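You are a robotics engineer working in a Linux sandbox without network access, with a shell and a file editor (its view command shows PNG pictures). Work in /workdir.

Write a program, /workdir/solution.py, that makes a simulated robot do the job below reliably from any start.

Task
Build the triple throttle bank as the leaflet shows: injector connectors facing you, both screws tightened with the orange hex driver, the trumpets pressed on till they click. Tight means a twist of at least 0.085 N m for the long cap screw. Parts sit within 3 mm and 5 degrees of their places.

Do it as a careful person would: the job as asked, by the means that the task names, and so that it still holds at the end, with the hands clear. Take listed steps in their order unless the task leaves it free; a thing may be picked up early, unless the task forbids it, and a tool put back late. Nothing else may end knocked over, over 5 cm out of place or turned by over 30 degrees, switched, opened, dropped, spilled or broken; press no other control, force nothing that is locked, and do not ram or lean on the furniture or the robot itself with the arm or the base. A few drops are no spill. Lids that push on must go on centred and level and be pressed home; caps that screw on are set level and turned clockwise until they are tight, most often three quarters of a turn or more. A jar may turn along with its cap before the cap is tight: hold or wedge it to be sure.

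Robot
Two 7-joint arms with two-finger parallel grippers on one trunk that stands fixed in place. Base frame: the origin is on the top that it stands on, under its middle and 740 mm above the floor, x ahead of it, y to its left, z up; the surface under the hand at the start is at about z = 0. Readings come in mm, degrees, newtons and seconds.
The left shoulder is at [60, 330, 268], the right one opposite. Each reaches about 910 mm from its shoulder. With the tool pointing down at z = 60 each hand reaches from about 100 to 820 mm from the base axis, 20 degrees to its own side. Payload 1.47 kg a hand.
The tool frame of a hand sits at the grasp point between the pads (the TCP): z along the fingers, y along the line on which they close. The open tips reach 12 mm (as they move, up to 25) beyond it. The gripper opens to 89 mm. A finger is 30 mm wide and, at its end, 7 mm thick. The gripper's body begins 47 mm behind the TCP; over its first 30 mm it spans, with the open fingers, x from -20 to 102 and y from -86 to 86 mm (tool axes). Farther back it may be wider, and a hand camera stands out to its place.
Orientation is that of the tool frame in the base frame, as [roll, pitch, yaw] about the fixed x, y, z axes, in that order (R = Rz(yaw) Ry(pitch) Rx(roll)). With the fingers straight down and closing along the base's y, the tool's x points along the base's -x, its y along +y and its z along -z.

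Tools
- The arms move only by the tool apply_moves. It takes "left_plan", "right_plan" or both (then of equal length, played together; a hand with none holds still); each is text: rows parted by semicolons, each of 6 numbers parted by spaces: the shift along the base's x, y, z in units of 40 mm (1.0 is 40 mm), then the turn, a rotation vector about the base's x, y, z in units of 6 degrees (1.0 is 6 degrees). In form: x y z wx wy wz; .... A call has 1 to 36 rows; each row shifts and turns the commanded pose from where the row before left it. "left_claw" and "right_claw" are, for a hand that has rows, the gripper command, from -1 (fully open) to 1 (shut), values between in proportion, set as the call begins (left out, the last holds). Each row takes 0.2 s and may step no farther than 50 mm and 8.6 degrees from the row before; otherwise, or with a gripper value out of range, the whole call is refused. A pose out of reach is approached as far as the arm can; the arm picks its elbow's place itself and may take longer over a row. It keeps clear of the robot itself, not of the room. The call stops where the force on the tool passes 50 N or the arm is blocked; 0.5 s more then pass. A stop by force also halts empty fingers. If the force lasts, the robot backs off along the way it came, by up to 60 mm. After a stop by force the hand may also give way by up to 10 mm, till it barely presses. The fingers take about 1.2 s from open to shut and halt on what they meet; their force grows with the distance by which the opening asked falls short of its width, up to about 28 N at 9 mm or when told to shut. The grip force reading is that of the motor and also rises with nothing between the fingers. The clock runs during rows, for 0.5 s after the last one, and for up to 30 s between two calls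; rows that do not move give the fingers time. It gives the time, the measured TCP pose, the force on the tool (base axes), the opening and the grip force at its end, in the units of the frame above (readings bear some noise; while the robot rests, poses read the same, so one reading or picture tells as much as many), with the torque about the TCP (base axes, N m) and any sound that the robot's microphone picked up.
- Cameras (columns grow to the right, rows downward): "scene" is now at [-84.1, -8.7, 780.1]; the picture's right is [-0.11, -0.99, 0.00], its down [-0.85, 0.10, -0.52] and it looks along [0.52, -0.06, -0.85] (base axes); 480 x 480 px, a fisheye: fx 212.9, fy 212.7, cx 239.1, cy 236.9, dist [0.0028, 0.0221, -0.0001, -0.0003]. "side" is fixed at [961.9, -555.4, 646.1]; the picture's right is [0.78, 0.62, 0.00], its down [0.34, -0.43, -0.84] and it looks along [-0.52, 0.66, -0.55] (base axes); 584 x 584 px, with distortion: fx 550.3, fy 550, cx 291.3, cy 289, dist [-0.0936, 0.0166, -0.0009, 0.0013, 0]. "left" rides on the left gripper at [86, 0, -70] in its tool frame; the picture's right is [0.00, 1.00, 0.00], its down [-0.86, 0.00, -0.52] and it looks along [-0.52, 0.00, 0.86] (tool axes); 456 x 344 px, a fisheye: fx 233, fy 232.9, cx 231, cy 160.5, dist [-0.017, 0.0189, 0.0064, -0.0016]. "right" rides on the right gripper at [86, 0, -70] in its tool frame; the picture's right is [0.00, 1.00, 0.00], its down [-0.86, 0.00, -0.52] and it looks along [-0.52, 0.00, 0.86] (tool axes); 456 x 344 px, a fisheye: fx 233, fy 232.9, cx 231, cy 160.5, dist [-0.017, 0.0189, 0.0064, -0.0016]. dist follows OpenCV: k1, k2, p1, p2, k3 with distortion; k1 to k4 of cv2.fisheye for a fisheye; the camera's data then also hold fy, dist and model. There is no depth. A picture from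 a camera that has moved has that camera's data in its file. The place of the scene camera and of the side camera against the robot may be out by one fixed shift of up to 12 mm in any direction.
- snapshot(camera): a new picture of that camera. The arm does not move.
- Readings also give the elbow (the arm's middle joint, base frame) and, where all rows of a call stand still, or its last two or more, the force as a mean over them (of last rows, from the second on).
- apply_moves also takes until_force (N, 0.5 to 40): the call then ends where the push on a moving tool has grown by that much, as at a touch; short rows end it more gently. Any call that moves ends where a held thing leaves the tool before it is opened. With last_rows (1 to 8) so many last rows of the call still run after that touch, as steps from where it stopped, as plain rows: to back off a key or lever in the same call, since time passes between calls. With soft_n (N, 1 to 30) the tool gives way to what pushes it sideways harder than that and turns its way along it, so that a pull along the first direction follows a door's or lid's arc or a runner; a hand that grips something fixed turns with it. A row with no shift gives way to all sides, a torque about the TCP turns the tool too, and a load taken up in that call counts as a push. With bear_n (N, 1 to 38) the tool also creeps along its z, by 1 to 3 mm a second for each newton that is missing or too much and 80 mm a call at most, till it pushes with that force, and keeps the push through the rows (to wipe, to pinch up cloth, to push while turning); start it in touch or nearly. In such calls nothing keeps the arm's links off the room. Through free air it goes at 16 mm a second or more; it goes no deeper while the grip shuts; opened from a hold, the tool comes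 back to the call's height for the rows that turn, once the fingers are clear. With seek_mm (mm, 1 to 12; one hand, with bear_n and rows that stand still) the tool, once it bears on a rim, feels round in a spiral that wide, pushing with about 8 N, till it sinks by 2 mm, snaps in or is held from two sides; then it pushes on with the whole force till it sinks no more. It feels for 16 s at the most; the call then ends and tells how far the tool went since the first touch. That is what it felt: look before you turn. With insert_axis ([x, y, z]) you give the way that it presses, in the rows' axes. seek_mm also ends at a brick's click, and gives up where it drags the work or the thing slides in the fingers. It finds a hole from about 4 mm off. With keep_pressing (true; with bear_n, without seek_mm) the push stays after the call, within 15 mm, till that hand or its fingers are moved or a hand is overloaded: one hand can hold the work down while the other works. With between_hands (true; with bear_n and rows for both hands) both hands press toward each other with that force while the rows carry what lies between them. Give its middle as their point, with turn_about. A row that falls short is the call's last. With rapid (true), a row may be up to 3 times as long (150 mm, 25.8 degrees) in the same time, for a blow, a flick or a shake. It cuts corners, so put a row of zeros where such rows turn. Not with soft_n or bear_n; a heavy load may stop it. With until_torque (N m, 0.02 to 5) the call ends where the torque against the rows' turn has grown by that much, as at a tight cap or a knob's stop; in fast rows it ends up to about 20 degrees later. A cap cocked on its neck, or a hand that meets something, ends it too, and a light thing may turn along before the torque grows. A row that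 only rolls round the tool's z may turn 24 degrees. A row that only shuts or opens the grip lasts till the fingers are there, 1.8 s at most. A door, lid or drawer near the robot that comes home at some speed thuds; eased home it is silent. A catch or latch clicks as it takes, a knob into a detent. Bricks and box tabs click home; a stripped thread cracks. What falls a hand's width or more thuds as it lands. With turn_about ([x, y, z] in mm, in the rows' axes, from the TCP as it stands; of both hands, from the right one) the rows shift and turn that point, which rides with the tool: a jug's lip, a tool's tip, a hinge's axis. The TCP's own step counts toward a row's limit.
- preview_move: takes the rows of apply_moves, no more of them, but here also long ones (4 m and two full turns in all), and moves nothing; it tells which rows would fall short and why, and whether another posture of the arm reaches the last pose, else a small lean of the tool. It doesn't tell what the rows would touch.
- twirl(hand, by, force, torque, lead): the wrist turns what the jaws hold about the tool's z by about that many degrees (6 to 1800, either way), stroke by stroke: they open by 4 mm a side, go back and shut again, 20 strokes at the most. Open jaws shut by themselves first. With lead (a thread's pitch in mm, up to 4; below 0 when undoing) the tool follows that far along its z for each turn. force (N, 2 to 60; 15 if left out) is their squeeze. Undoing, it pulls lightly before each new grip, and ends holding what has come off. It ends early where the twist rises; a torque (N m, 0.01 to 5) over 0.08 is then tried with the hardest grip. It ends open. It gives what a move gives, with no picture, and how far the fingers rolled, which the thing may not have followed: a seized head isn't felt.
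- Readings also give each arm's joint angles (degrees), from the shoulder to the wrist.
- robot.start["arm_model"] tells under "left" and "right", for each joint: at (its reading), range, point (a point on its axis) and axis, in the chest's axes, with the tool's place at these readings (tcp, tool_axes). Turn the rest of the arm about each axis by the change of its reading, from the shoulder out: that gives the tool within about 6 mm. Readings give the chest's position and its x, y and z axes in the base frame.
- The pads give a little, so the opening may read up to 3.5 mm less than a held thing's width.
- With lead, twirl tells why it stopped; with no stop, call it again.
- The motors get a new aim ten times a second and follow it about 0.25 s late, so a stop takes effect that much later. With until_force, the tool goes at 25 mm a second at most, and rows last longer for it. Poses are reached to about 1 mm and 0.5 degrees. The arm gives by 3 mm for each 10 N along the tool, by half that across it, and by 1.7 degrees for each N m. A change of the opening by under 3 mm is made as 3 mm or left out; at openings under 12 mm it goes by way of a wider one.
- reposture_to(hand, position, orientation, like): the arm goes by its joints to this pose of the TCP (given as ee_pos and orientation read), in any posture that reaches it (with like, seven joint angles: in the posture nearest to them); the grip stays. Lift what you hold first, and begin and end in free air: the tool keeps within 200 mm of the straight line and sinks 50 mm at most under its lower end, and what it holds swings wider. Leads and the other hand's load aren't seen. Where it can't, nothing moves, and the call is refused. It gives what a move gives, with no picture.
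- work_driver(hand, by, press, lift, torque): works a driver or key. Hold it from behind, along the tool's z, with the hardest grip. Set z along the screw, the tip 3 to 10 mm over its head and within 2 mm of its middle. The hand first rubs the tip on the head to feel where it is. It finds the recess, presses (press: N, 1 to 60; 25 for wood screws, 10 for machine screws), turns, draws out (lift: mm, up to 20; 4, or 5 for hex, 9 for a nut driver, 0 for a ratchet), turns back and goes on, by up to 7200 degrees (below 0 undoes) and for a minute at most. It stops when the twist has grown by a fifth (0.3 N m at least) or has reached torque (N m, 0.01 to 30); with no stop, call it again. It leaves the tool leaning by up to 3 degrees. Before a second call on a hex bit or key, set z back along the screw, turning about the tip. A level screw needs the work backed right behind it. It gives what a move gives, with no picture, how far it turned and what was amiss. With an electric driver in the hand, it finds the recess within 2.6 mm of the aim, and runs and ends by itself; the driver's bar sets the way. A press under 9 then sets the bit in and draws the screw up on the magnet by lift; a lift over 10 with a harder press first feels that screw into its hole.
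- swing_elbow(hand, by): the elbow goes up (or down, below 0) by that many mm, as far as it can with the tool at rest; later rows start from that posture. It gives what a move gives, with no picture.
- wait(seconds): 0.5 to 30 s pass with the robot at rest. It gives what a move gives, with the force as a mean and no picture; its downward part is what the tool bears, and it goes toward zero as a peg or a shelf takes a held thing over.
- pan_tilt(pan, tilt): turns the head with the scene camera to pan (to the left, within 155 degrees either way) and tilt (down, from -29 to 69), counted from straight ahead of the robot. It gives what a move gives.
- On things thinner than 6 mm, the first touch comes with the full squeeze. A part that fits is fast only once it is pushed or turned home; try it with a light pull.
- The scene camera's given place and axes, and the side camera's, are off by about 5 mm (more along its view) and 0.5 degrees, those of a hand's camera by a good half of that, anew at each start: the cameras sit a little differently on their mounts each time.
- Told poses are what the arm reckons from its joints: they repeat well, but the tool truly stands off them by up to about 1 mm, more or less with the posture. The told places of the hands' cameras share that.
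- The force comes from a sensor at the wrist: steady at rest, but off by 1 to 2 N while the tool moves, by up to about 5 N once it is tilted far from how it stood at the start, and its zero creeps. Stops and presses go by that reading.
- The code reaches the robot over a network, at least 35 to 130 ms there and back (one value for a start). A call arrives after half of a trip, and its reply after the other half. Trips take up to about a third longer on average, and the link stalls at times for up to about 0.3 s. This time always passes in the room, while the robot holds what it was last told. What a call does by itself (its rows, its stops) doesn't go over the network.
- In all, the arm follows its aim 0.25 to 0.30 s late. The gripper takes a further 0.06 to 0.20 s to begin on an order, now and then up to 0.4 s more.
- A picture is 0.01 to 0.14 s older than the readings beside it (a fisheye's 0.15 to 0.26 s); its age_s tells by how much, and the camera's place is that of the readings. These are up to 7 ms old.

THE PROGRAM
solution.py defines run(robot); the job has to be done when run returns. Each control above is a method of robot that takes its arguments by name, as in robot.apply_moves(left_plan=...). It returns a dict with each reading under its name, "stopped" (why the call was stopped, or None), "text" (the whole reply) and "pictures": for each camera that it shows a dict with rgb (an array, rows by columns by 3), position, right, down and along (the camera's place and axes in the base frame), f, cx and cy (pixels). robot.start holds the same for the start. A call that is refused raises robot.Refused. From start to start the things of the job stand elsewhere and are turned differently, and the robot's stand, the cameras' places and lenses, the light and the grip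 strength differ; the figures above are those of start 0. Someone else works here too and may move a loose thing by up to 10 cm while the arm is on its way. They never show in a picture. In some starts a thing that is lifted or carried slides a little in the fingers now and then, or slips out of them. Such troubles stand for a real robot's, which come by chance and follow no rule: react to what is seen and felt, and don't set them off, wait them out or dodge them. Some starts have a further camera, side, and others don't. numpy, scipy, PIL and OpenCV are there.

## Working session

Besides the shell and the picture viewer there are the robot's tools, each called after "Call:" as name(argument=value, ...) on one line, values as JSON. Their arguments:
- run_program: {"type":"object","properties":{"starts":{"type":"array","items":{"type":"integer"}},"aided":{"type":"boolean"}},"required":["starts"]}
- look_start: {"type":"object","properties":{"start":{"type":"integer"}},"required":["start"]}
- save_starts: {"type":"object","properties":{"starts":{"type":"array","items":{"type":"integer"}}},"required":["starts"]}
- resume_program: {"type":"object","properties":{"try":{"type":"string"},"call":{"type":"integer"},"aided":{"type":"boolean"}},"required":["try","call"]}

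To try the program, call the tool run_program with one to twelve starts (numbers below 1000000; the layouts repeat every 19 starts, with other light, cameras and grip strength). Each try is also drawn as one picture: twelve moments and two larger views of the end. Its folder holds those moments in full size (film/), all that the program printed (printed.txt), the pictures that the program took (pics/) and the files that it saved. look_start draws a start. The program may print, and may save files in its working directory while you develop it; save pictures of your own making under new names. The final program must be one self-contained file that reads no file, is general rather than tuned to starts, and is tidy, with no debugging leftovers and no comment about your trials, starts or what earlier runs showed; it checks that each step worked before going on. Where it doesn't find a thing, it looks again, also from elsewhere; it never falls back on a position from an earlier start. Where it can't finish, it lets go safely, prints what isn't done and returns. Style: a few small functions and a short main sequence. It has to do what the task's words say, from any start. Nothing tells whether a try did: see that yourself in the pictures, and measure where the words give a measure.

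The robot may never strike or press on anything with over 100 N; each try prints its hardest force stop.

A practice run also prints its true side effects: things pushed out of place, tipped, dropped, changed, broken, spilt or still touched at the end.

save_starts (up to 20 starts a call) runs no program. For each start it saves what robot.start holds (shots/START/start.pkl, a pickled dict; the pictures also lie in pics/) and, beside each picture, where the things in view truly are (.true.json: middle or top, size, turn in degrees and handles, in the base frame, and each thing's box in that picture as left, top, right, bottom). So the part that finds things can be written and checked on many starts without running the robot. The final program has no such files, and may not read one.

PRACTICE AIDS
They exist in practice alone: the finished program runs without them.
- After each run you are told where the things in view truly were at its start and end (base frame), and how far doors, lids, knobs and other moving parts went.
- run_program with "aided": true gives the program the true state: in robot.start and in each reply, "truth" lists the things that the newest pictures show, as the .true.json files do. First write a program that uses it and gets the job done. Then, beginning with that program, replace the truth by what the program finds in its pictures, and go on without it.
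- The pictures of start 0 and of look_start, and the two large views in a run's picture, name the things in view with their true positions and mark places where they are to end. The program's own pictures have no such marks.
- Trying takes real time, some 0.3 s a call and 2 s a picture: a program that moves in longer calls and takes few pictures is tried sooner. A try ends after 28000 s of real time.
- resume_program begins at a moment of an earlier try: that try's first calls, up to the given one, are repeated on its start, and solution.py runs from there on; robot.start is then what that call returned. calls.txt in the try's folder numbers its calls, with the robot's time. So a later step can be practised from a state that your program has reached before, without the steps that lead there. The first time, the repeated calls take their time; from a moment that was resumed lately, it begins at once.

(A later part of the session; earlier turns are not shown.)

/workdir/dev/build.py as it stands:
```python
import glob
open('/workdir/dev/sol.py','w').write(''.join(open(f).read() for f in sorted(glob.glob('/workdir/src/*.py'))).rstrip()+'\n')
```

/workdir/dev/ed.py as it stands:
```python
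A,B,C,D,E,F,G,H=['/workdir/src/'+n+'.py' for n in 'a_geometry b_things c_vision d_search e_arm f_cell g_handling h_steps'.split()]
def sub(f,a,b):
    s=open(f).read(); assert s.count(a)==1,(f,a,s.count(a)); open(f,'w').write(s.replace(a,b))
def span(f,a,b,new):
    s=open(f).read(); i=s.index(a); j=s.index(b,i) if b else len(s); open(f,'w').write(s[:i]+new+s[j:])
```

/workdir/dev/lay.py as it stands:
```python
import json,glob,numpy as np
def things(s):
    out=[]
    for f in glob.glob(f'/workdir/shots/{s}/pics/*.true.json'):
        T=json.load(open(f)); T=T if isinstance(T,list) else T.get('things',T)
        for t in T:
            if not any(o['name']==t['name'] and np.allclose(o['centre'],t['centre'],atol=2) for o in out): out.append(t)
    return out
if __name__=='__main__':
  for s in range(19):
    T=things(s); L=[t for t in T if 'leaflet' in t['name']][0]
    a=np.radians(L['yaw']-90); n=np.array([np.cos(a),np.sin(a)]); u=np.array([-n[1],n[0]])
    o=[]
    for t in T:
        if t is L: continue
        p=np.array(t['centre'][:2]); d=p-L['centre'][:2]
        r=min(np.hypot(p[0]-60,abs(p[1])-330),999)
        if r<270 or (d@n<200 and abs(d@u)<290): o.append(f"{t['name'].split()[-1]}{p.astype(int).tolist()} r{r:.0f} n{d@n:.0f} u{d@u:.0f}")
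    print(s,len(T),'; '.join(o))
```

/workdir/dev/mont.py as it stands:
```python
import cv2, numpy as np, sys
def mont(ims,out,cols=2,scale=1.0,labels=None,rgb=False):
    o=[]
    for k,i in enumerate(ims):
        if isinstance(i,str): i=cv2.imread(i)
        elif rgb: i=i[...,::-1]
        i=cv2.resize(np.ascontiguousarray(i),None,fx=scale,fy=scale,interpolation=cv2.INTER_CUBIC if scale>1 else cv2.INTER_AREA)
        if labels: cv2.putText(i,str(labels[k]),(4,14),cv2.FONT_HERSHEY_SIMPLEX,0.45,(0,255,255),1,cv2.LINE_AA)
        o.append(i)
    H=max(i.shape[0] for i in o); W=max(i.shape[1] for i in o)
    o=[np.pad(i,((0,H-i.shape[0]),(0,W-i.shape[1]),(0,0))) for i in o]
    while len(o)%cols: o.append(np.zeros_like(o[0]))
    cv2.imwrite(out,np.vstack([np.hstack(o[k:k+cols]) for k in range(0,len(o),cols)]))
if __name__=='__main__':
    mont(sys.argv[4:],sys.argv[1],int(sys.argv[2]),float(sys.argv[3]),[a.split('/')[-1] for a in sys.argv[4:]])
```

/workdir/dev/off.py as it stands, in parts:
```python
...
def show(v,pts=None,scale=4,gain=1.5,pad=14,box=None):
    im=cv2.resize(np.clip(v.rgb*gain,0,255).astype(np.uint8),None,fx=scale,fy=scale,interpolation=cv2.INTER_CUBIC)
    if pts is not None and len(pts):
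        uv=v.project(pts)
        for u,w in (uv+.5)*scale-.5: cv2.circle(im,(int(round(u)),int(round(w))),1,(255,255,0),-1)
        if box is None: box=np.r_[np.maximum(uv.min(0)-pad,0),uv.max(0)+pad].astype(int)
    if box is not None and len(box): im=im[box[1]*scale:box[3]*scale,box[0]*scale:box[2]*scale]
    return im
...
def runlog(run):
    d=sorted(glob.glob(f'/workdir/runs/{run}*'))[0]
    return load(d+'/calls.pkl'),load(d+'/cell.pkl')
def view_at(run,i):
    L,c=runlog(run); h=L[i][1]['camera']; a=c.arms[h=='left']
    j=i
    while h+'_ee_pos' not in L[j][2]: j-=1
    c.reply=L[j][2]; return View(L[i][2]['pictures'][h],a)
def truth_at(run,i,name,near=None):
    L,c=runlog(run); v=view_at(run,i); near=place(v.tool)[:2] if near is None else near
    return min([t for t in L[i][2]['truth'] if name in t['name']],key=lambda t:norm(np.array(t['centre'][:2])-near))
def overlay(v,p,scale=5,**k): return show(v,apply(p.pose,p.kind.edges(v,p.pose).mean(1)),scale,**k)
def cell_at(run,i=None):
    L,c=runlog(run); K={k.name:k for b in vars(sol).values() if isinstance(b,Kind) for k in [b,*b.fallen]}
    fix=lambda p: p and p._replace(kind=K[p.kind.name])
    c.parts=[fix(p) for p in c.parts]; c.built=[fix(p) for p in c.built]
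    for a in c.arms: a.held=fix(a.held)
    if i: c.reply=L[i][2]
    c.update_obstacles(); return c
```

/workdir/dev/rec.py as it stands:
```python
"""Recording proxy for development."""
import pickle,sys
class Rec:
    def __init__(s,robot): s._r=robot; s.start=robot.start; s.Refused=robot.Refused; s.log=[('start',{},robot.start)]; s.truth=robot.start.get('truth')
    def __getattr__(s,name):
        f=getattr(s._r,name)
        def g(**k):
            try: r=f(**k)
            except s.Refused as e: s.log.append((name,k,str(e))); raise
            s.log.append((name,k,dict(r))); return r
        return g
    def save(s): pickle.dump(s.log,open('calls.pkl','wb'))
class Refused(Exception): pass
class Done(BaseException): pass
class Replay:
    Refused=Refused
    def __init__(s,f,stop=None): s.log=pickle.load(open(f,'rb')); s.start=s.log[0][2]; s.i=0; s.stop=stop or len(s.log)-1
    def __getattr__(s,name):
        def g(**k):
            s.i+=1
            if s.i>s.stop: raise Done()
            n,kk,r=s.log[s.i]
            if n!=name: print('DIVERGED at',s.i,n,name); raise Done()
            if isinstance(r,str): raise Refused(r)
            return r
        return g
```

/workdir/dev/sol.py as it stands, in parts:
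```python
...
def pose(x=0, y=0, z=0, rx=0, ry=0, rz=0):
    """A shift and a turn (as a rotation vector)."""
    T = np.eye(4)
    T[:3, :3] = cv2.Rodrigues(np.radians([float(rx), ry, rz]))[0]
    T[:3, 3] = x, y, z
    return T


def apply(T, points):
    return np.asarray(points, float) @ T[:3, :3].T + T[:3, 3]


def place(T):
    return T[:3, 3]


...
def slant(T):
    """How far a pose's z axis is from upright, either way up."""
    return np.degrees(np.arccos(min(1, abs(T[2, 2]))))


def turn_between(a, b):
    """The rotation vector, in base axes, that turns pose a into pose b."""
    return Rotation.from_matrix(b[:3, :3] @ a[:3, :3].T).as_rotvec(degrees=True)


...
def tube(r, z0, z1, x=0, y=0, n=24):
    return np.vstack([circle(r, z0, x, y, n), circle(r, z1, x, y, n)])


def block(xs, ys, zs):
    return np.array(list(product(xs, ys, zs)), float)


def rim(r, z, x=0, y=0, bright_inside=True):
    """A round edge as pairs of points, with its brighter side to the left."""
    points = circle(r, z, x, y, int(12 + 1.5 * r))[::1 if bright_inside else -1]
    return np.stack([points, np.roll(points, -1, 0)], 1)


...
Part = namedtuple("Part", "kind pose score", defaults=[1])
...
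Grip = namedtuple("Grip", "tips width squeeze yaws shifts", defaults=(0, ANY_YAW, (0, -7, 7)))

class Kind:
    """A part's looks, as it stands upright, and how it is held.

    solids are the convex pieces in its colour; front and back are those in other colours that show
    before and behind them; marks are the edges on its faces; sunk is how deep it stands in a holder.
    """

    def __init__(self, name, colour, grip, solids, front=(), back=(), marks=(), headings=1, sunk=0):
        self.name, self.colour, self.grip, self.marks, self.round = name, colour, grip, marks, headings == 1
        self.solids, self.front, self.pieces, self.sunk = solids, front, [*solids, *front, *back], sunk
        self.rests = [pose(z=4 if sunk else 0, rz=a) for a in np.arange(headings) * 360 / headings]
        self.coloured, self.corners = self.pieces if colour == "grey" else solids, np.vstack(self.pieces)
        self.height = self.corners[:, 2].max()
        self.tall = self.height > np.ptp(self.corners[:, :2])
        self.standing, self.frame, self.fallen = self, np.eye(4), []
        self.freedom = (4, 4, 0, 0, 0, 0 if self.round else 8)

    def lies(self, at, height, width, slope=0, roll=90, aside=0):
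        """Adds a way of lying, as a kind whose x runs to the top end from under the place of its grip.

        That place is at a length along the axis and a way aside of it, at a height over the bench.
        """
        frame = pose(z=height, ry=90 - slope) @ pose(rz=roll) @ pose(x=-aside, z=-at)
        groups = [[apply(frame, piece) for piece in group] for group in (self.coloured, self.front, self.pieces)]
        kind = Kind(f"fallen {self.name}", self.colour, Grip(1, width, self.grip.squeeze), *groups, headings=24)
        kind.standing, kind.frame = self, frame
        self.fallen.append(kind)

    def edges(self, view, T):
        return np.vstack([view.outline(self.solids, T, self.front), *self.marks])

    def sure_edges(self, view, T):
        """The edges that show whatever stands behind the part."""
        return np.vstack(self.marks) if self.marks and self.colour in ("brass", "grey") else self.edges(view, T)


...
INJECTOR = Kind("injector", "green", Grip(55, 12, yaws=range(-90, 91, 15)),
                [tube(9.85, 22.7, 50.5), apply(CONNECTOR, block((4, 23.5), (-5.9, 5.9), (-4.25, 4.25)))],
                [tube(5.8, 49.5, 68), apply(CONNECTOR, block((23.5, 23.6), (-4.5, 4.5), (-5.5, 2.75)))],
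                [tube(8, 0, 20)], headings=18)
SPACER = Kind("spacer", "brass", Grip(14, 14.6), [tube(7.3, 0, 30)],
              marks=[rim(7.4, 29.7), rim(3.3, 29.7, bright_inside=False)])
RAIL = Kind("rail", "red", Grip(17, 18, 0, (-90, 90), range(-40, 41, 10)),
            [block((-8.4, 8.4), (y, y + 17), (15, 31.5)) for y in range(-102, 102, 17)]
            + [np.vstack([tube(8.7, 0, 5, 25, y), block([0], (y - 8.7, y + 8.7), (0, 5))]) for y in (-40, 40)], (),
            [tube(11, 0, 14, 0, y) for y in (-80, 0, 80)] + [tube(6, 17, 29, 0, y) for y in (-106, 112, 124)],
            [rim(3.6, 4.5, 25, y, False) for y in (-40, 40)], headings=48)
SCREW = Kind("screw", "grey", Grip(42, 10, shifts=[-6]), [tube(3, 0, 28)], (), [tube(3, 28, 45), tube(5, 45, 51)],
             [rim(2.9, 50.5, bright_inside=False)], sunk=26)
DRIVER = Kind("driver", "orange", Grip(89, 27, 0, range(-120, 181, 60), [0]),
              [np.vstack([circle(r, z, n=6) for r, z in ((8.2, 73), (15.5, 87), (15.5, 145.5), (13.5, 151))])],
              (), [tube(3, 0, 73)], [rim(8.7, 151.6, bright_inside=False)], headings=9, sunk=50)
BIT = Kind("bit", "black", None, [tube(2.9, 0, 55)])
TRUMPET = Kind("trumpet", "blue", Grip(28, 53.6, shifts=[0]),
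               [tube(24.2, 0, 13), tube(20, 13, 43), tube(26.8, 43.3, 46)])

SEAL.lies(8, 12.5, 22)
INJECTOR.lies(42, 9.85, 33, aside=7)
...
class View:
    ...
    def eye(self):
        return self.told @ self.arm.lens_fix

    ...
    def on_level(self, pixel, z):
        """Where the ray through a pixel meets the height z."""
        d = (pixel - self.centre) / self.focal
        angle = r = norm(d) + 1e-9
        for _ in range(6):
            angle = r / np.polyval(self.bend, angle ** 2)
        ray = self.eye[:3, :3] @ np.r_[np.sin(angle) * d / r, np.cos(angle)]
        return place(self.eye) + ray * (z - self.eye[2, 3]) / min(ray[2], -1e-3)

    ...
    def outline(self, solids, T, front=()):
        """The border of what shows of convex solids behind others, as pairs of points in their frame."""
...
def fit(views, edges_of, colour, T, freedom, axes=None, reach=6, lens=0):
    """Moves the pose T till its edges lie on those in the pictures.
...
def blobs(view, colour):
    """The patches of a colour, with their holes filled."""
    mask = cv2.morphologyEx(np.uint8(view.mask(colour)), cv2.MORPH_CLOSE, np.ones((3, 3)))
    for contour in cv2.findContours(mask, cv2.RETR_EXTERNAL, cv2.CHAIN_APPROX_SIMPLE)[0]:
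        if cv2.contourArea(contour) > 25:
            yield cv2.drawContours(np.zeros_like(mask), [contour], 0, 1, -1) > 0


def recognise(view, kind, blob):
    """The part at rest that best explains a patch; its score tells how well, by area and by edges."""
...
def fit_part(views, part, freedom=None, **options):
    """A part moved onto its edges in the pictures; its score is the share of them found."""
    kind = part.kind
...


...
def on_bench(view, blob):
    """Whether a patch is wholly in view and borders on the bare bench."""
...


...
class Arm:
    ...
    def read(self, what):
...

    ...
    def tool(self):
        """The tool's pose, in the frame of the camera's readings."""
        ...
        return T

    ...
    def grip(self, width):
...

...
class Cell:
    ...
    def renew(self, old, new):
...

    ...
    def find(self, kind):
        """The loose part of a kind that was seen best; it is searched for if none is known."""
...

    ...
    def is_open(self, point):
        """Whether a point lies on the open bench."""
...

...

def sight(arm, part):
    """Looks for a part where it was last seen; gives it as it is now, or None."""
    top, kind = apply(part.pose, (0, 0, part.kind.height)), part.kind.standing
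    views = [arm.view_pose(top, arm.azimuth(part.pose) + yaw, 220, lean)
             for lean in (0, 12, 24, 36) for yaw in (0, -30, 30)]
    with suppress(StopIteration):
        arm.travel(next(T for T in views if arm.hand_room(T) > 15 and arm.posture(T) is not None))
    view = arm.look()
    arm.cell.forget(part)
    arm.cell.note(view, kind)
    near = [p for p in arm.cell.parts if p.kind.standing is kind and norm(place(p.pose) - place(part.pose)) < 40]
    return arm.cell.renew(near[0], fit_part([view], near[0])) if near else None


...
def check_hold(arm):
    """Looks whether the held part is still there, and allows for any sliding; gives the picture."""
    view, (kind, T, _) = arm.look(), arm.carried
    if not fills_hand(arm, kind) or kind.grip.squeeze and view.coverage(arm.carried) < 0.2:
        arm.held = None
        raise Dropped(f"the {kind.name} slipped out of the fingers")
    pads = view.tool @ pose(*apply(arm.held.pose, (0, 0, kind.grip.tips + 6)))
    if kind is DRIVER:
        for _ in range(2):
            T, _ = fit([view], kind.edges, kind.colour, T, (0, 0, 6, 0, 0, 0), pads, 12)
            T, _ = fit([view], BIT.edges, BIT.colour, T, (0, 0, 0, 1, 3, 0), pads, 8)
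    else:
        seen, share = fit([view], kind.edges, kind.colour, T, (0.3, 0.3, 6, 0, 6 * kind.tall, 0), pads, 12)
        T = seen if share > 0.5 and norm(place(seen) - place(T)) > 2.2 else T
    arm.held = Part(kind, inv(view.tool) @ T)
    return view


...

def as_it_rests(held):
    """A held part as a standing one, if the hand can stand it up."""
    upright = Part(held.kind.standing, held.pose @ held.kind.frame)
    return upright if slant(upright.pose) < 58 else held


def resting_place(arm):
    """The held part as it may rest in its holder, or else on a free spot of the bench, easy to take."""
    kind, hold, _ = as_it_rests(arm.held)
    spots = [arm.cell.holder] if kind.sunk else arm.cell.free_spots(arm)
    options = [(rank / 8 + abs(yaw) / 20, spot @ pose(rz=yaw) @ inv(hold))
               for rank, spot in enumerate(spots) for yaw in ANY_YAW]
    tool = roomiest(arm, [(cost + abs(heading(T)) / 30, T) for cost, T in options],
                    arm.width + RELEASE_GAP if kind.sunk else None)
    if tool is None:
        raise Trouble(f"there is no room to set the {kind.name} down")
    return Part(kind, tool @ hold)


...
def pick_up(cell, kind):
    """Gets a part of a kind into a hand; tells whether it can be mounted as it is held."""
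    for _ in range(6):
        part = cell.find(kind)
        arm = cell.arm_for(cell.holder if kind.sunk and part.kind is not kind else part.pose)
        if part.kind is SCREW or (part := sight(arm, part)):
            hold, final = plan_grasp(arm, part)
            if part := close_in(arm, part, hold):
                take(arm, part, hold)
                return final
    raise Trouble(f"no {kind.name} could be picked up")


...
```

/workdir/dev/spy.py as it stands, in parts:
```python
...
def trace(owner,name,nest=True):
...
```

View /workdir/my/t25.png

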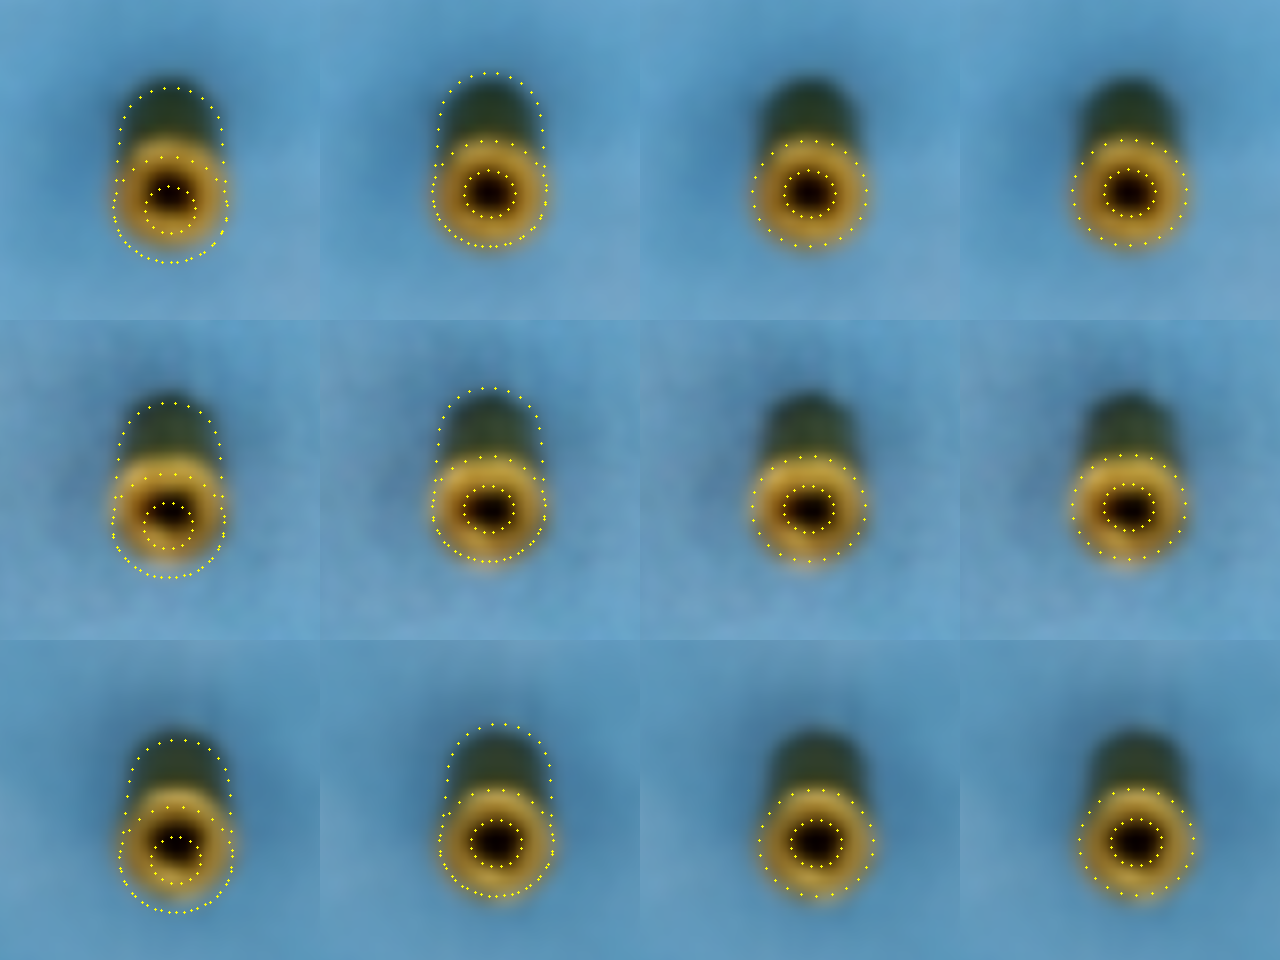

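```bash
cd /workdir/dev && python3 - <<'EOF'
from ed import *
span(B,"    def lies(","    def edges(",'''    def lies(self, at, height, width, tilt=90, roll=90, tips=1):
        """Adds a way of lying, as a kind whose x runs toward the side that is to come up.

        The point of the part that is given lies at a height over that kind's origin, where it is gripped.
        """
        frame = pose(z=height, ry=tilt) @ pose(rz=roll) @ pose(*np.negative(at))
        groups = [[apply(frame, piece) for piece in group] for group in (self.coloured, self.front, self.pieces)]
        kind = Kind(f"fallen {self.name}", self.colour, Grip(tips, width, self.grip.squeeze), *groups, headings=36)
        kind.standing, kind.frame = self, frame
        if kind.long:  # one end may rest on something
            kind.freedom = (4, 4, 3, 3, 3, 8)
        self.fallen.append(kind)

''')
sub(B,"""        self.tall = self.height > np.ptp(self.corners[:, :2])
""","""        self.tall, self.long = self.height > np.ptp(self.corners[:, :2]), np.ptp(self.corners[:, 1]) > 100
""")
span(B,"SEAL.lies(","SEATS =",'''SEAL.lies((0, 0, 8), 12.5, 22)
INJECTOR.lies((7, 0, 42), 9.85, 33)
INJECTOR.lies((7, 0, 42), 9.85, 33, roll=-90)
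SPACER.lies((0, 0, 25), 7.3, 14.6)
RAIL.lies((13, 40, 4), 24, 17.4, roll=180, tips=24)
RAIL.lies((30, 40, 16.5), 15, 17.4, tilt=180, roll=180, tips=15)
SCREW.lies((0, 0, 48), 5, 10, tilt=87.5)
DRIVER.lies((0, 0, 105), 13.5, 29)
TRUMPET.lies((0, 0, 30), 26, 53.6, tilt=86.7)

''')
span(G,"def as_it_rests","def resting_place",'''def as_it_rests(held):
    """The held part in the best way of resting that the hand can turn it to."""
    standing = held.kind.standing
    ways = [Part(kind, held.pose @ held.kind.frame @ inv(kind.frame)) for kind in (standing, *standing.fallen)]
    return next((way for way in ways if way.pose[2, 2] < -0.53), held)


''')
sub(G,'''def sight(arm, part):''','''def sight(arm, part, attempt):''')
sub(G,"for yaw in (0, -30, 30)]","for yaw in np.roll((0, -30, 30), attempt)]")
sub(G,"""    for _ in range(6):
        part = cell.find(kind)""","""    for attempt in range(6):
        part = cell.find(kind)""")
sub(G,"(part := sight(arm, part))","(part := sight(arm, part, attempt))")
sub(G,"return arm.cell.renew(near[0], fit_part([view], near[0])) if near else None","return near[0] if near else None")
EOF
cat > t26.py <<'EOF'
from off import *
import re
ims=[]
c=cell_at('036_start7')
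for i in (322,326):
    v=view_at('036_start7',i)
    for b in blobs(v,'red'):
        if b.sum()>600:
            ps=[recognise(v,k,b) for k in (RAIL,*RAIL.fallen)]; print([round(p.score,2) for p in ps]); p=max(ps,key=lambda p:p.score)
            C=p.pose@p.kind.frame; print(apply(C,(11.35,11.5,16)),slant(C),slant(p.pose),on_bench(v,b),c.is_open(place(p.pose))); ims.append(overlay(v,p,4))
mont(ims,'../my/t26.png',2,rgb=True)
# tilt noise of the held rail
for run in "035_start1 035_start12 035_start16 036_start2 036_start8 036_start9 035_start7".split():
    L,c=runlog(run); tr=open(f'/workdir/runs/{run}/trace.txt').read()
    for m in re.finditer(r'#(\d+) HELD rail.*',tr):
        i=int(m.group(1)); v=view_at(run,i); t=truth_at(run,i,'rail')
        if t['foot_top_z'][0]<10: continue
        T=pose(*t['centre'],rz=t['yaw']-90)@pose(-11.35,-11.5,-16); pads=v.tool@pose(*apply(inv(v.tool)@T,(0,0,23))*(0,0,1))
        T,_=fit([v],RAIL.edges,'red',T,(1,1,0,0,0,1),pads,6)
        o=[]
        for a in (0,5,-5):
            S,sh=fit([v],RAIL.edges,'red',pads@pose(ry=a,z=-abs(a))@inv(pads)@T,(0.3,0.3,6,0,6,0),pads,12)
            o.append(np.r_[(place(S)-place(T))@v.tool[:3,:3],turn_between(T,S)@v.tool[:3,1],sh*10])
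        print(run,i,t['tilt'],*o)
EOF
python3 t26.py
```

```text
[np.float64(0.53), np.float64(0.56), np.float64(0.58)]
[ 527.9 -129.1   13.9] 15.488611454158235 15.488611454158235 True True
[0, 0, 0]Traceback (most recent call last):
  File "/workdir/dev/t26.py", line 10, in <module>
    C=p.pose@p.kind.frame; print(apply(C,(11.35,11.5,16)),slant(C),slant(p.pose),on_bench(v,b),c.is_open(place(p.pose))); ims.append(overlay(v,p,4))
      ~~~~~~^~~~~~~~~~~~~
ValueError: matmul: Input operand 0 does not have enough dimensions (has 0, gufunc core with signature (n?,k),(k,m?)->(n?,m?) requires 1)
```

View /workdir/my/t26.png

```text
The path /workdir/my/t26.png does not exist. Please provide a valid path.
```

```bash
cd /workdir/dev && cat > t26.py <<'EOF'
from off import *
ims=[]
c=cell_at('036_start7')
print(truth_at('036_start7',322,'rail')); print(truth_at('036_start7',280,'rail'))
C=pose(522,-109,28,rz=8)@pose(rx=2.8)@pose(ry=90)@pose(rz=180)@pose(-11.35,-11.5,-16)
C2=pose(522,-109,28,rz=8)@pose(rx=2.8)@pose(ry=-90)@pose(-11.35,-11.5,-16)
for i in (322,326):
    v=view_at('036_start7',i)
    ims.append(show(v,apply(C2,v.outline(RAIL.pieces,C2).mean(1)),5,2))
v=view_at('036_start7',280); T=pose(532,-44,16,rz=-8)@pose(-11.35,-11.5,-16)
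ims.append(show(v,apply(T,v.outline(RAIL.pieces,T).mean(1)),4,2))
mont([ims[0],np.rot90(ims[1]),np.rot90(ims[2])],'../my/t26.png',1,rgb=True)
EOF
python3 t26.py
```

```text
{'name': 'fuel rail', 'centre': [522.0, -109.0, 28.0], 'size': [236.0, 44.0, 32.0], 'yaw': 98.0, 'tilt': 90, 'foot_top_z': [-1.0, 57.0]}
{'name': 'fuel rail', 'centre': [532.0, -44.0, 16.0], 'size': [236.0, 44.0, 32.0], 'yaw': 83.0, 'tilt': 0, 'foot_top_z': [0.0, 32.0]}
```

View /workdir/my/t26.png

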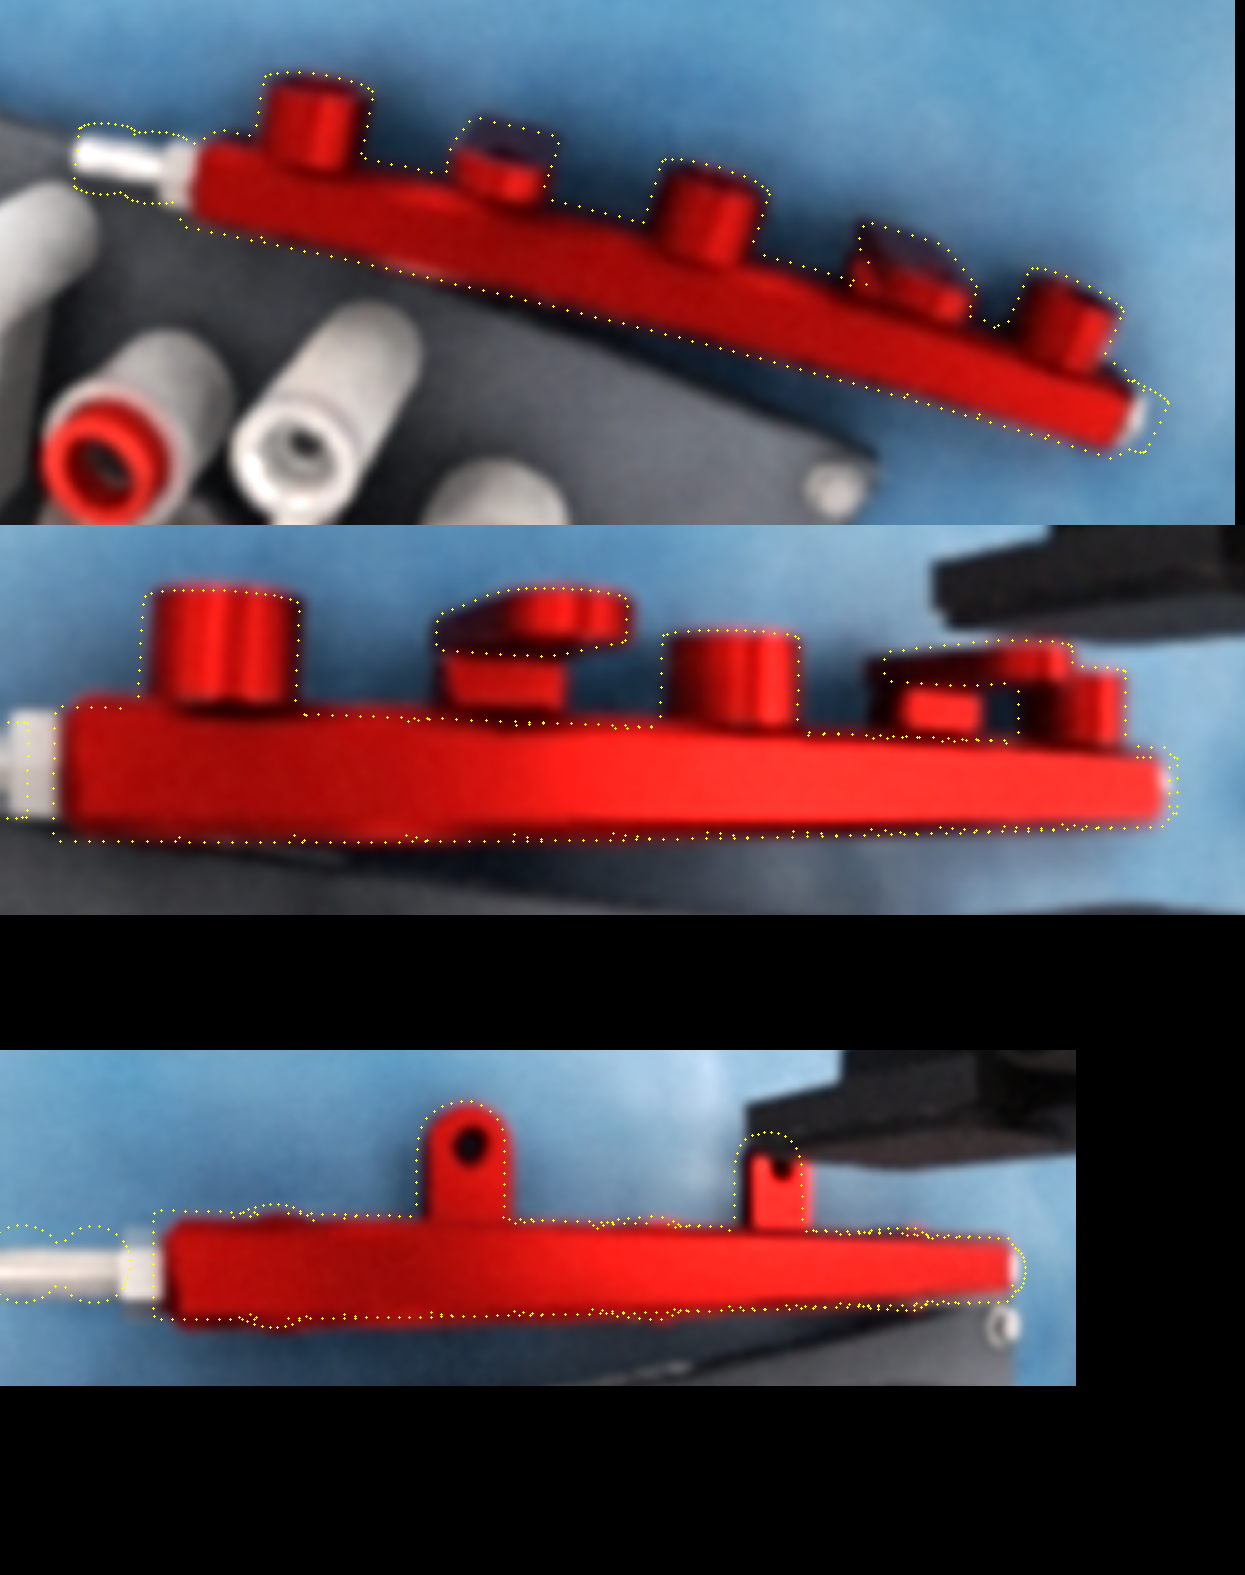

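```bash
cd /workdir/dev && python3 - <<'EOF'
from ed import *
span(B,"class Kind:","    def edges(",'''class Kind:
    """A part's looks, as it stands upright, and how it is held.

    solids are the convex pieces in its colour, and faint those that give no clear outline as it stands;
    front and back are pieces in other colours that show before and behind them; marks are the edges
    on its faces; sunk is how deep it stands in a holder.
    """

    def __init__(self, name, colour, grip, solids, front=(), back=(), faint=(), marks=(), headings=1, sunk=0):
        self.name, self.colour, self.grip, self.marks, self.sunk = name, colour, grip, marks, sunk
        self.solids, self.front, self.back, self.coloured = solids, front, back, [*solids, *faint]
        self.pieces = [*self.coloured, *front, *back]
        self.corners = np.vstack(self.pieces)
        self.height, self.span = self.corners[:, 2].max(), np.ptp(self.corners[:, :2], axis=0).max()
        self.rests = [pose(z=4 if sunk else 0, rz=a) for a in np.arange(headings) * 360 / headings]
        self.round, self.freedom = headings == 1, (4, 4, 0, 0, 0, 8 * (headings > 1))
        self.standing, self.frame, self.fallen = self, np.eye(4), []

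    def lies(self, at, height, width, tilt=90, roll=90, tips=1):
        """Adds a way of lying, as a kind whose x runs toward the side that is to come up.

        The point of the part that is given lies at a height over that kind's origin, where it is gripped.
        """
        frame = pose(z=height, ry=tilt) @ pose(rz=roll) @ pose(*np.negative(at))
        groups = [[apply(frame, piece) for piece in group] for group in (self.coloured, self.front, self.back)]
        kind = Kind(f"fallen {self.name}", self.colour, Grip(tips, width, self.grip.squeeze), *groups,
                    headings=72 if max(self.span, self.height) > 100 else 24)
        kind.standing, kind.frame = self, frame
        if self.span > 100:  # one end may rest on something
            kind.freedom = (4, 4, 3, 3, 3, 8)
        self.fallen.append(kind)

''')
span(B,"RAIL = Kind","DRIVER = Kind",'''RAIL = Kind("rail", "red", Grip(17, 18, 0, (-90, 90), range(-40, 41, 10)),
            [block((-8.4, 8.4), (y, y + 17), (15, 31.5)) for y in range(-102, 102, 17)]
            + [np.vstack([tube(8.7, 0, 5, 25, y), block([0], (y - 8.7, y + 8.7), (0, 5))]) for y in (-40, 40)],
            back=[tube(6, 17, 29, 0, y) for y in (-106, 112, 124)],
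            faint=[tube(11, 0, 15, 0, y) for y in (-80, 0, 80)]
            + [block((0, 8), (y - 8, y + 8), (0, 15)) for y in (-40, 40)],
            marks=[rim(3.6, 4.5, 25, y, False) for y in (-40, 40)], headings=72)
SCREW = Kind("screw", "grey", Grip(42, 10, shifts=[-6]), [tube(3, 0, 28)], faint=[tube(3, 28, 45), tube(5, 45, 51)],
             marks=[rim(2.9, 50.5, bright_inside=False)], sunk=26)
''')
sub(B,"(), [tube(3, 0, 73)], [rim(8.7","back=[tube(3, 0, 73)], marks=[rim(8.7")
sub(G,"(0.3, 0.3, 6, 0, 6 * kind.tall, 0)","(0.3, 0.3, 6, 0, 6 * (kind.height > kind.span), 0)")
EOF
cat > t26.py <<'EOF'
from off import *
import re
ims=[]
c=cell_at('036_start7')
for i in (322,438,462,373):
    v=view_at('036_start7',i)
    for b in blobs(v,'red'):
        if b.sum()>1500:
            ps=[recognise(v,k,b) for k in (RAIL,*RAIL.fallen)]; print([round(p.score,2) for p in ps]); p=max(ps,key=lambda p:p.score)
            C=p.pose@p.kind.frame; print(apply(C,(11.35,11.5,16)),slant(C),slant(p.pose),on_bench(v,b),c.is_open(place(p.pose))); ims.append(overlay(v,p,4))
p=fit_part([view_at('036_start7',326)],p); C=p.pose@p.kind.frame; print(apply(C,(11.35,11.5,16)),slant(C),slant(p.pose),p.score)
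mont(ims,'../my/t26.png',2,rgb=True)
# tilt noise of the held rail
for run in "035_start1 035_start12 035_start16 036_start2 036_start8 036_start9 035_start7".split():
    L,c=runlog(run); tr=open(f'/workdir/runs/{run}/trace.txt').read()
    for m in re.finditer(r'#(\d+) HELD rail.*',tr):
        i=int(m.group(1)); v=view_at(run,i); t=truth_at(run,i,'rail')
        if t['foot_top_z'][0]<10: continue
        T=pose(*t['centre'],rz=t['yaw']-90)@pose(-11.35,-11.5,-16); pads=v.tool@pose(*apply(inv(v.tool)@T,(0,0,23))*(0,0,1))
        T,_=fit([v],RAIL.edges,'red',T,(1,1,0,0,0,1),pads,6)
        o=[]
        for a in (0,5,-5):
            S,sh=fit([v],RAIL.edges,'red',pads@pose(ry=a,z=-abs(a))@inv(pads)@T,(0.3,0.3,6,0,6,0),pads,12)
            o.append(np.r_[(place(S)-place(T))@v.tool[:3,:3],turn_between(T,S)@v.tool[:3,1],sh*10])
        print(run,i,t['tilt'],*o)
EOF
python3 t26.py
```

```text
[np.float64(0.52), np.float64(0.68), np.float64(0.55)]
[ 522.2 -108.5   22.4] 78.86243461200696 11.456993880152417 True TrueTraceback (most recent call last):
  File "/workdir/dev/t26.py", line 6, in <module>
    v=view_at('036_start7',i)
  File "/workdir/dev/off.py", line 49, in view_at
    L,c=runlog(run); h=L[i][1]['camera']; a=c.arms[h=='left']
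                       ~~~~~~~^^^^^^^^^^
KeyError: 'camera'
```

```bash
cd /workdir/dev && sed -i 's/kind.freedom = (4, 4, 3, 3, 3, 8)/kind.freedom = (4, 4, 3, 3, 0, 8)/' ../src/b_things.py && sed -i 's/(322,438,462,373)/(322,329,336,373)/' t26.py && python3 t26.py
```

```text
[np.float64(0.52), np.float64(0.69), np.float64(0.5)]
[ 521.1 -108.9   23. ] 89.97109255476816 2.6932257729661484 True True
[np.float64(0.5), np.float64(0.72), np.float64(0.5)]
[ 519.8 -108.2   21.6] 89.98900343398209 0.14045153406842698 True True
[np.float64(0.5), np.float64(0.71), np.float64(0.5)]
[ 520.  -107.9   21.1] 89.98116588341497 0.1989484156968218 True True
[np.float64(0.54), np.float64(0.74), np.float64(0.5)]
[ 521.2 -109.3   25. ] 89.9654374325152 2.7718216839538314 True True
[ 522.6 -109.5   28.1] 89.94628551174257 3.7578659537646657 0.5969230769230769
035_start1 270 0 [ 1.6  0.1 -1.8  2.9  7.3] [ 1.6  0.1 -1.8  2.8  7.2] [ 1.5  0.1 -1.6  2.8  7.3]
035_start1 535 1 [-0.3 -0.2 -0.  -1.   2.6] [ 0.3  0.  -1.4 -0.7  2.7] [-1.   0.2 -5.3 -2.2  2.6]
035_start12 444 1 [-2.3 -1.1 -2.6 -6.3  1.7] [-1.6 -1.  -3.7 -5.9  1.6] [-2.9 -1.3 -5.5 -8.5  1.3]
035_start16 265 0 [ 0.8  0.  -1.3  2.   7.3] [ 0.9  0.  -1.3  2.2  7.3] [ 0.6  0.  -0.5  2.3  7. ]
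035_start16 560 0 [-2.2 -1.2 -3.2 -6.7  2. ] [-1.9 -1.  -8.  -7.7  2.2] [ -3.5  -1.2  -9.8 -11.5   2.1]
036_start2 561 0 [-0.3  0.3  1.6 -1.1  3. ] [ 0.1 -0.2 -3.7 -1.1  3.1] [-0.8 -0.3 -5.3 -1.4  3. ]
036_start8 241 0 [ 1.8 -0.1  0.9  3.4  7.8] [ 1.9 -0.1  0.8  3.4  7.9] [ 1.6 -0.1  1.1  3.3  7.9]
036_start8 438 0 [-0.2  0.4  2.  -0.9  2.8] [-0.2  0.1 -3.4 -1.9  2.8] [-0.8 -0.2 -4.2 -1.3  2.8]
036_start9 430 0 [-1.7 -0.2 -4.3 -5.3  2.3] [-0.3  0.1 -6.2 -3.   2.3] [-2.4 -0.1 -7.1 -6.9  2.1]
035_start7 293 0 [ 1.8  0.1 -0.5  3.5  7.7] [ 1.9  0.1 -0.6  3.5  7.7] [ 1.7  0.1 -0.3  3.4  7.9]
```

```bash
cd /workdir && for r in 035_start1 035_start12 035_start16 036_start2 036_start8 036_start9; do grep -A1 "HELD rail" runs/$r/trace.txt | grep -v "^--" | cut -c1-150; done; cd dev; cat > t27.py <<'EOF'
from off import *
ims=[]
for run,i in (('035_start1',535),('035_start12',444),('036_start8',241)):
    v=view_at(run,i); ims.append(show(v,None,2,1.7,box=[100,0,356,300]))
mont(ims,'../my/t27.png',3,rgb=True)
EOF
python3 t27.py
```

```text
      #270 HELD rail err(tool) [1.3 0.1 0.4] tilt 0 dyaw 0 w 18.0
      SLIDE red [ 0.3  0.1 -1.7] tilt 0.0 s0.66
    #535 HELD rail err(tool) [-0.5 -0.2  0.3] tilt 0 dyaw 0 w 18.0
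    SLIDE red [ 0.8  0.3 -3. ] tilt 0.0 s0.71
    #444 HELD rail err(tool) [-0.   0.9 -0.4] tilt 0 dyaw 0 w 17.9
    SLIDE red [ 0.6 -0.1 -3. ] tilt 0.0 s0.74
      #265 HELD rail err(tool) [ 0.3  0.9 -0.3] tilt 0 dyaw 0 w 18.0
      SLIDE red [ 0.9  0.1 -2. ] tilt 0.0 s0.74
    #560 HELD rail err(tool) [ 0.3  0.7 -0. ] tilt 0 dyaw 0 w 18.0
    SLIDE red [ 0.7 -0.5 -1.9] tilt 0.0 s0.71
    #561 HELD rail err(tool) [-0.8 -2.2 -0.7] tilt 0 dyaw 0 w 18.0
    SLIDE red [ 1.1 -0.4 -3.2] tilt 0.0 s0.76
      #241 HELD rail err(tool) [0.7 0.3 0.7] tilt 0 dyaw 0 w 17.9
      SLIDE red [-0.3  0.1 -1.3] tilt 0.0 s0.71
    #438 HELD rail err(tool) [-0.3 -0.6 -0.4] tilt 0 dyaw 0 w 17.9
    SLIDE red [ 1.   0.2 -3.3] tilt 0.0 s0.73
    #430 HELD rail err(tool) [ 1.3  0.8 -0.6] tilt 0 dyaw 0 w 18.0
    SLIDE red [ 0.9 -0.1 -2.8] tilt 0.0 s0.67
```

View /workdir/my/t27.png

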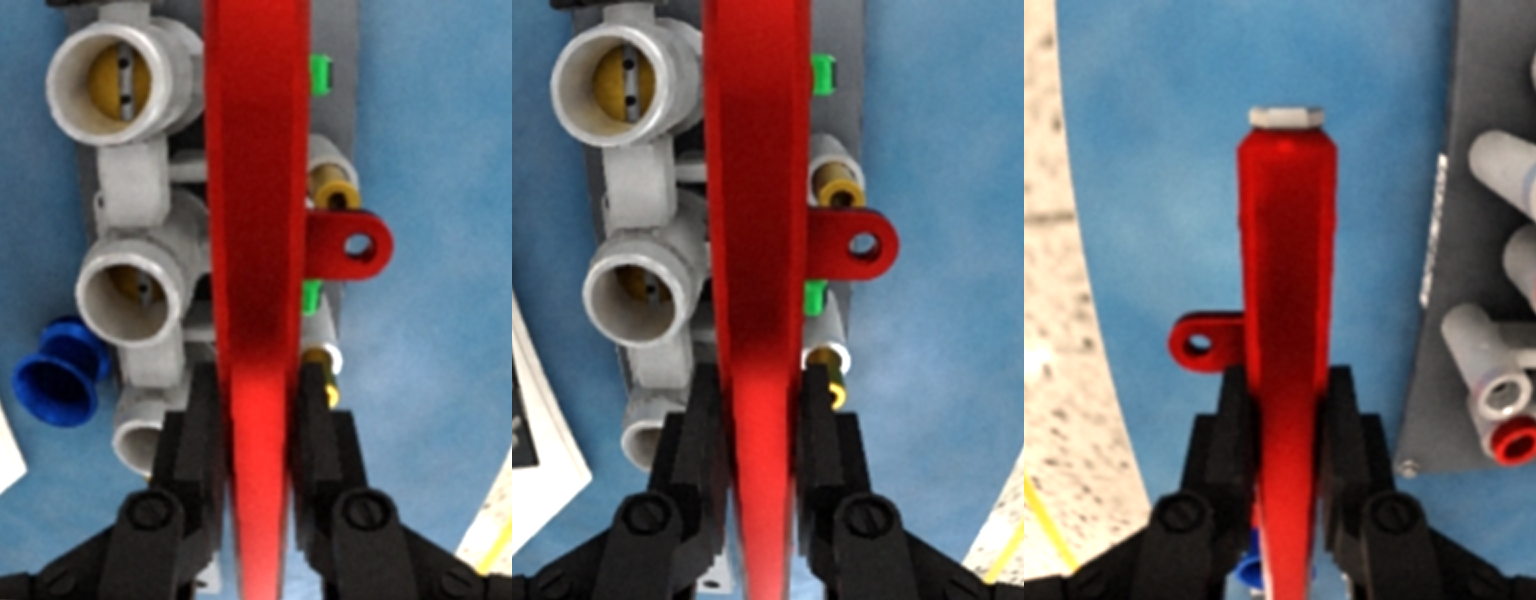

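```bash
cd /workdir/dev && cat > t26.py <<'EOF'
from off import *
import re
held=[];bench=[]
for run in "035_start1 035_start12 035_start16 036_start2 036_start8 036_start9 035_start7".split():
    L,c=runlog(run); tr=open(f'/workdir/runs/{run}/trace.txt').read()
    for pat,out in ((r'#(\d+) HELD rail',held),(r'#(\d+) look TRUE rail .* t0\n.*fit_part \(\) rail',bench)):
        for m in list(re.finditer(pat,tr))[:4]:
            i=int(m.group(1)); v=view_at(run,i); t=truth_at(run,i,'fuel rail')
            T=pose(*t['centre'],rz=t['yaw']-90)@pose(-11.35,-11.5,-16); out.append((v,T))
print(len(held),len(bench))
def model(w,ch,Ln,tw):
    sec=[(s*a,z) for s in (-1,1) for a,z in ((w-ch,14),(w,14+ch),(w,32-ch),(w-ch,32))]
    ys=np.linspace(-Ln,Ln,13)
    RAIL.solids=[np.array([(x,y,z) for x,z in sec for y in ab]) for ab in zip(ys,ys[1:])]+[np.vstack([tube(tw,0,5,25,y),block([0],(y-tw,y+tw),(0,5))]) for y in (-40,40)]
for prm in ((8.4,0,102,8.7),(9,2.5,101,8.7),(9,2,100.5,8.7),(9.2,2.5,100.5,8.7),(9,1.5,100.5,8.7),(9,2,100.5,9)):
    model(*prm); o=[];b=[]
    for v,T in held:
        pads=v.tool@pose(*apply(inv(v.tool)@T,(0,0,23))*(0,0,1))
        T,_=fit([v],RAIL.edges,'red',T,(1,1,0,0,0,1),pads,6)
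        S,sh=fit([v],RAIL.edges,'red',T,(0.3,0.3,6,0,0,0),pads,12)
        S2,sh2=fit([v],RAIL.edges,'red',pads@pose(ry=4,z=-4)@inv(pads)@T,(0.3,0.3,6,0,6,0),pads,12)
        o.append([((place(S)-place(T))@v.tool[:3,:3])[2],sh*10,((place(S2)-place(T))@v.tool[:3,:3])[2],turn_between(T,S2)@v.tool[:3,1]])
    for v,T in bench:
        p=fit_part([v],Part(RAIL,T),reach=5); b.append([*place(inv(T)@p.pose)[:2],p.score*10])
    print(prm,'held z,share,z2,tilt',np.mean(o,0),np.std(o,0),'bench',np.mean(b,0),np.std(b,0))
EOF
python3 t26.py
```

```text
10 28
(8.4, 0, 102, 8.7) held z,share,z2,tilt [-1.9  7.2 -0.8  2.8] [0.8 0.4 0.9 0.7] bench [-0.1 -0.3  7.1] [0.6 1.  1. ]
(9, 2.5, 101, 8.7) held z,share,z2,tilt [-1.9  7.8 -1.2  1.2] [0.7 0.4 1.2 1.2] bench [-0.  -0.4  7.4] [0.6 1.  1.1]
(9, 2, 100.5, 8.7) held z,share,z2,tilt [-1.8  7.7 -1.2  0.9] [1.  0.5 1.5 1.4] bench [ 0.  -0.4  7.4] [0.6 1.  1.1]
(9.2, 2.5, 100.5, 8.7) held z,share,z2,tilt [-1.5  7.6 -1.2  0.1] [1.1 1.2 1.5 1.4] bench [-0.  -0.4  7.5] [0.7 1.  0.9]
(9, 1.5, 100.5, 8.7) held z,share,z2,tilt [-1.8  7.5 -1.1  0.7] [1.1 0.9 1.5 1.5] bench [ 0.  -0.4  7.3] [0.6 1.  1.1]
(9, 2, 100.5, 9) held z,share,z2,tilt [-1.6  7.3 -1.1  1.1] [0.8 0.4 1.3 1.3] bench [-0.1 -0.4  7.4] [0.6 1.  1. ]
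```

```bash
cd /workdir/dev && cat > t28.py <<'EOF'
import re,sys,collections,numpy as np,glob
o=collections.defaultdict(list)
for d in sum([glob.glob(f'/workdir/runs/{a}*') for a in sys.argv[1:]],[]):
    for m in re.finditer(r'HELD (\w+) err\(tool\) \[(.*?)\] tilt (\d+).*\n\s*SLIDE \w+ \[(.*?)\] tilt (\S+) s(\S+)',open(d+'/trace.txt').read()):
        e=np.array(m.group(2).split(),float); s=np.array(m.group(4).split(),float)
        o[m.group(1)].append([*e,*s,float(m.group(3)),float(m.group(5)),float(m.group(6))])
np.set_printoptions(precision=1,suppress=True,linewidth=170)
for k,v in o.items():
    v=np.array(v); q=abs(v[:,2])<1.6
    print(k,q.sum(),'quiet slide',v[q,3:6].mean(0),v[q,3:6].std(0),'zrange',v[q,5].min(),v[q,5].max(),'tilt',v[q,7].mean().round(1),v[q,7].std().round(1),'norm>2.2:',(np.linalg.norm(v[q,3:6],axis=1)>2.2).sum(),'share',v[q,8].min())
    for r in v[~q][:8]: print('    err',r[:3],'tilt',r[6],'seen',r[3:6],r[7],r[8])
EOF
python3 t28.py 035 036
```

```text
seal 32 quiet slide [-0.2  0.1  0.3] [0.1 0.1 0.4] zrange -0.6 1.6 tilt 0.0 0.0 norm>2.2: 0 share 0.69
rail 10 quiet slide [ 0.6  0.  -2.3] [0.5 0.3 0.8] zrange -3.3 -1.2 tilt 0.0 0.0 norm>2.2: 5 share 0.65
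injector 24 quiet slide [-0.1 -0.   0.2] [1.3 0.2 0.8] zrange -2.5 2.2 tilt -0.1 1.3 norm>2.2: 3 share 0.67
    err [-3.4 -0.2  2.5] tilt 5.0 seen [-0.2  0.1 -0.2] -0.1 0.91
    err [ 0.1 -0.6  4. ] tilt 0.0 seen [1.3 0.4 4.5] 1.2 0.85
    err [ 1.5 -0.1 -1.9] tilt 3.0 seen [-0.4 -0.3  0.8] -0.5 0.9
spacer 14 quiet slide [-0.1  0.   0.2] [0.2 0.2 0.3] zrange -0.2 0.8 tilt 0.0 0.4 norm>2.2: 0 share 0.87
screw 12 quiet slide [ 0.4 -0.  -0.8] [0.4 0.3 0.5] zrange -2.1 -0.1 tilt 0.5 0.5 norm>2.2: 1 share 0.71
driver 26 quiet slide [ 0.   0.  -0.1] [0.  0.  0.9] zrange -1.5 2.4 tilt 0.0 0.0 norm>2.2: 1 share 0.81
    err [ 0.1 -0.9  6.6] tilt 1.0 seen [-0.  -0.   7.1] -0.0 1.0
    err [ 0.6 -0.6  2.4] tilt 2.0 seen [-0.   0.   3.3] -0.0 1.0
    err [-3.   0.3  3.7] tilt 3.0 seen [ 0.  -0.   2.9] 0.0 1.0
    err [-0.6  1.  -1.6] tilt 1.0 seen [-0.   0.  -0.9] -0.0 1.0
    err [-1.   1.4  4.1] tilt 0.0 seen [-0.  -0.   4.5] -0.0 0.96
    err [-0.3 -0.3 -1.7] tilt 1.0 seen [-0.  -0.  -1.1] -0.0 1.0
    err [-1.2  0.   7.2] tilt 3.0 seen [-0.   0.   8.8] -0.0 0.91
    err [-0.5 -0.6 -1.6] tilt 3.0 seen [-0.  -0.  -0.2] -0.0 0.94
trumpet 22 quiet slide [ 0.2 -0.   0. ] [0.1 0.2 0.3] zrange -0.5 0.6 tilt 0.0 0.0 norm>2.2: 0 share 0.75
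```

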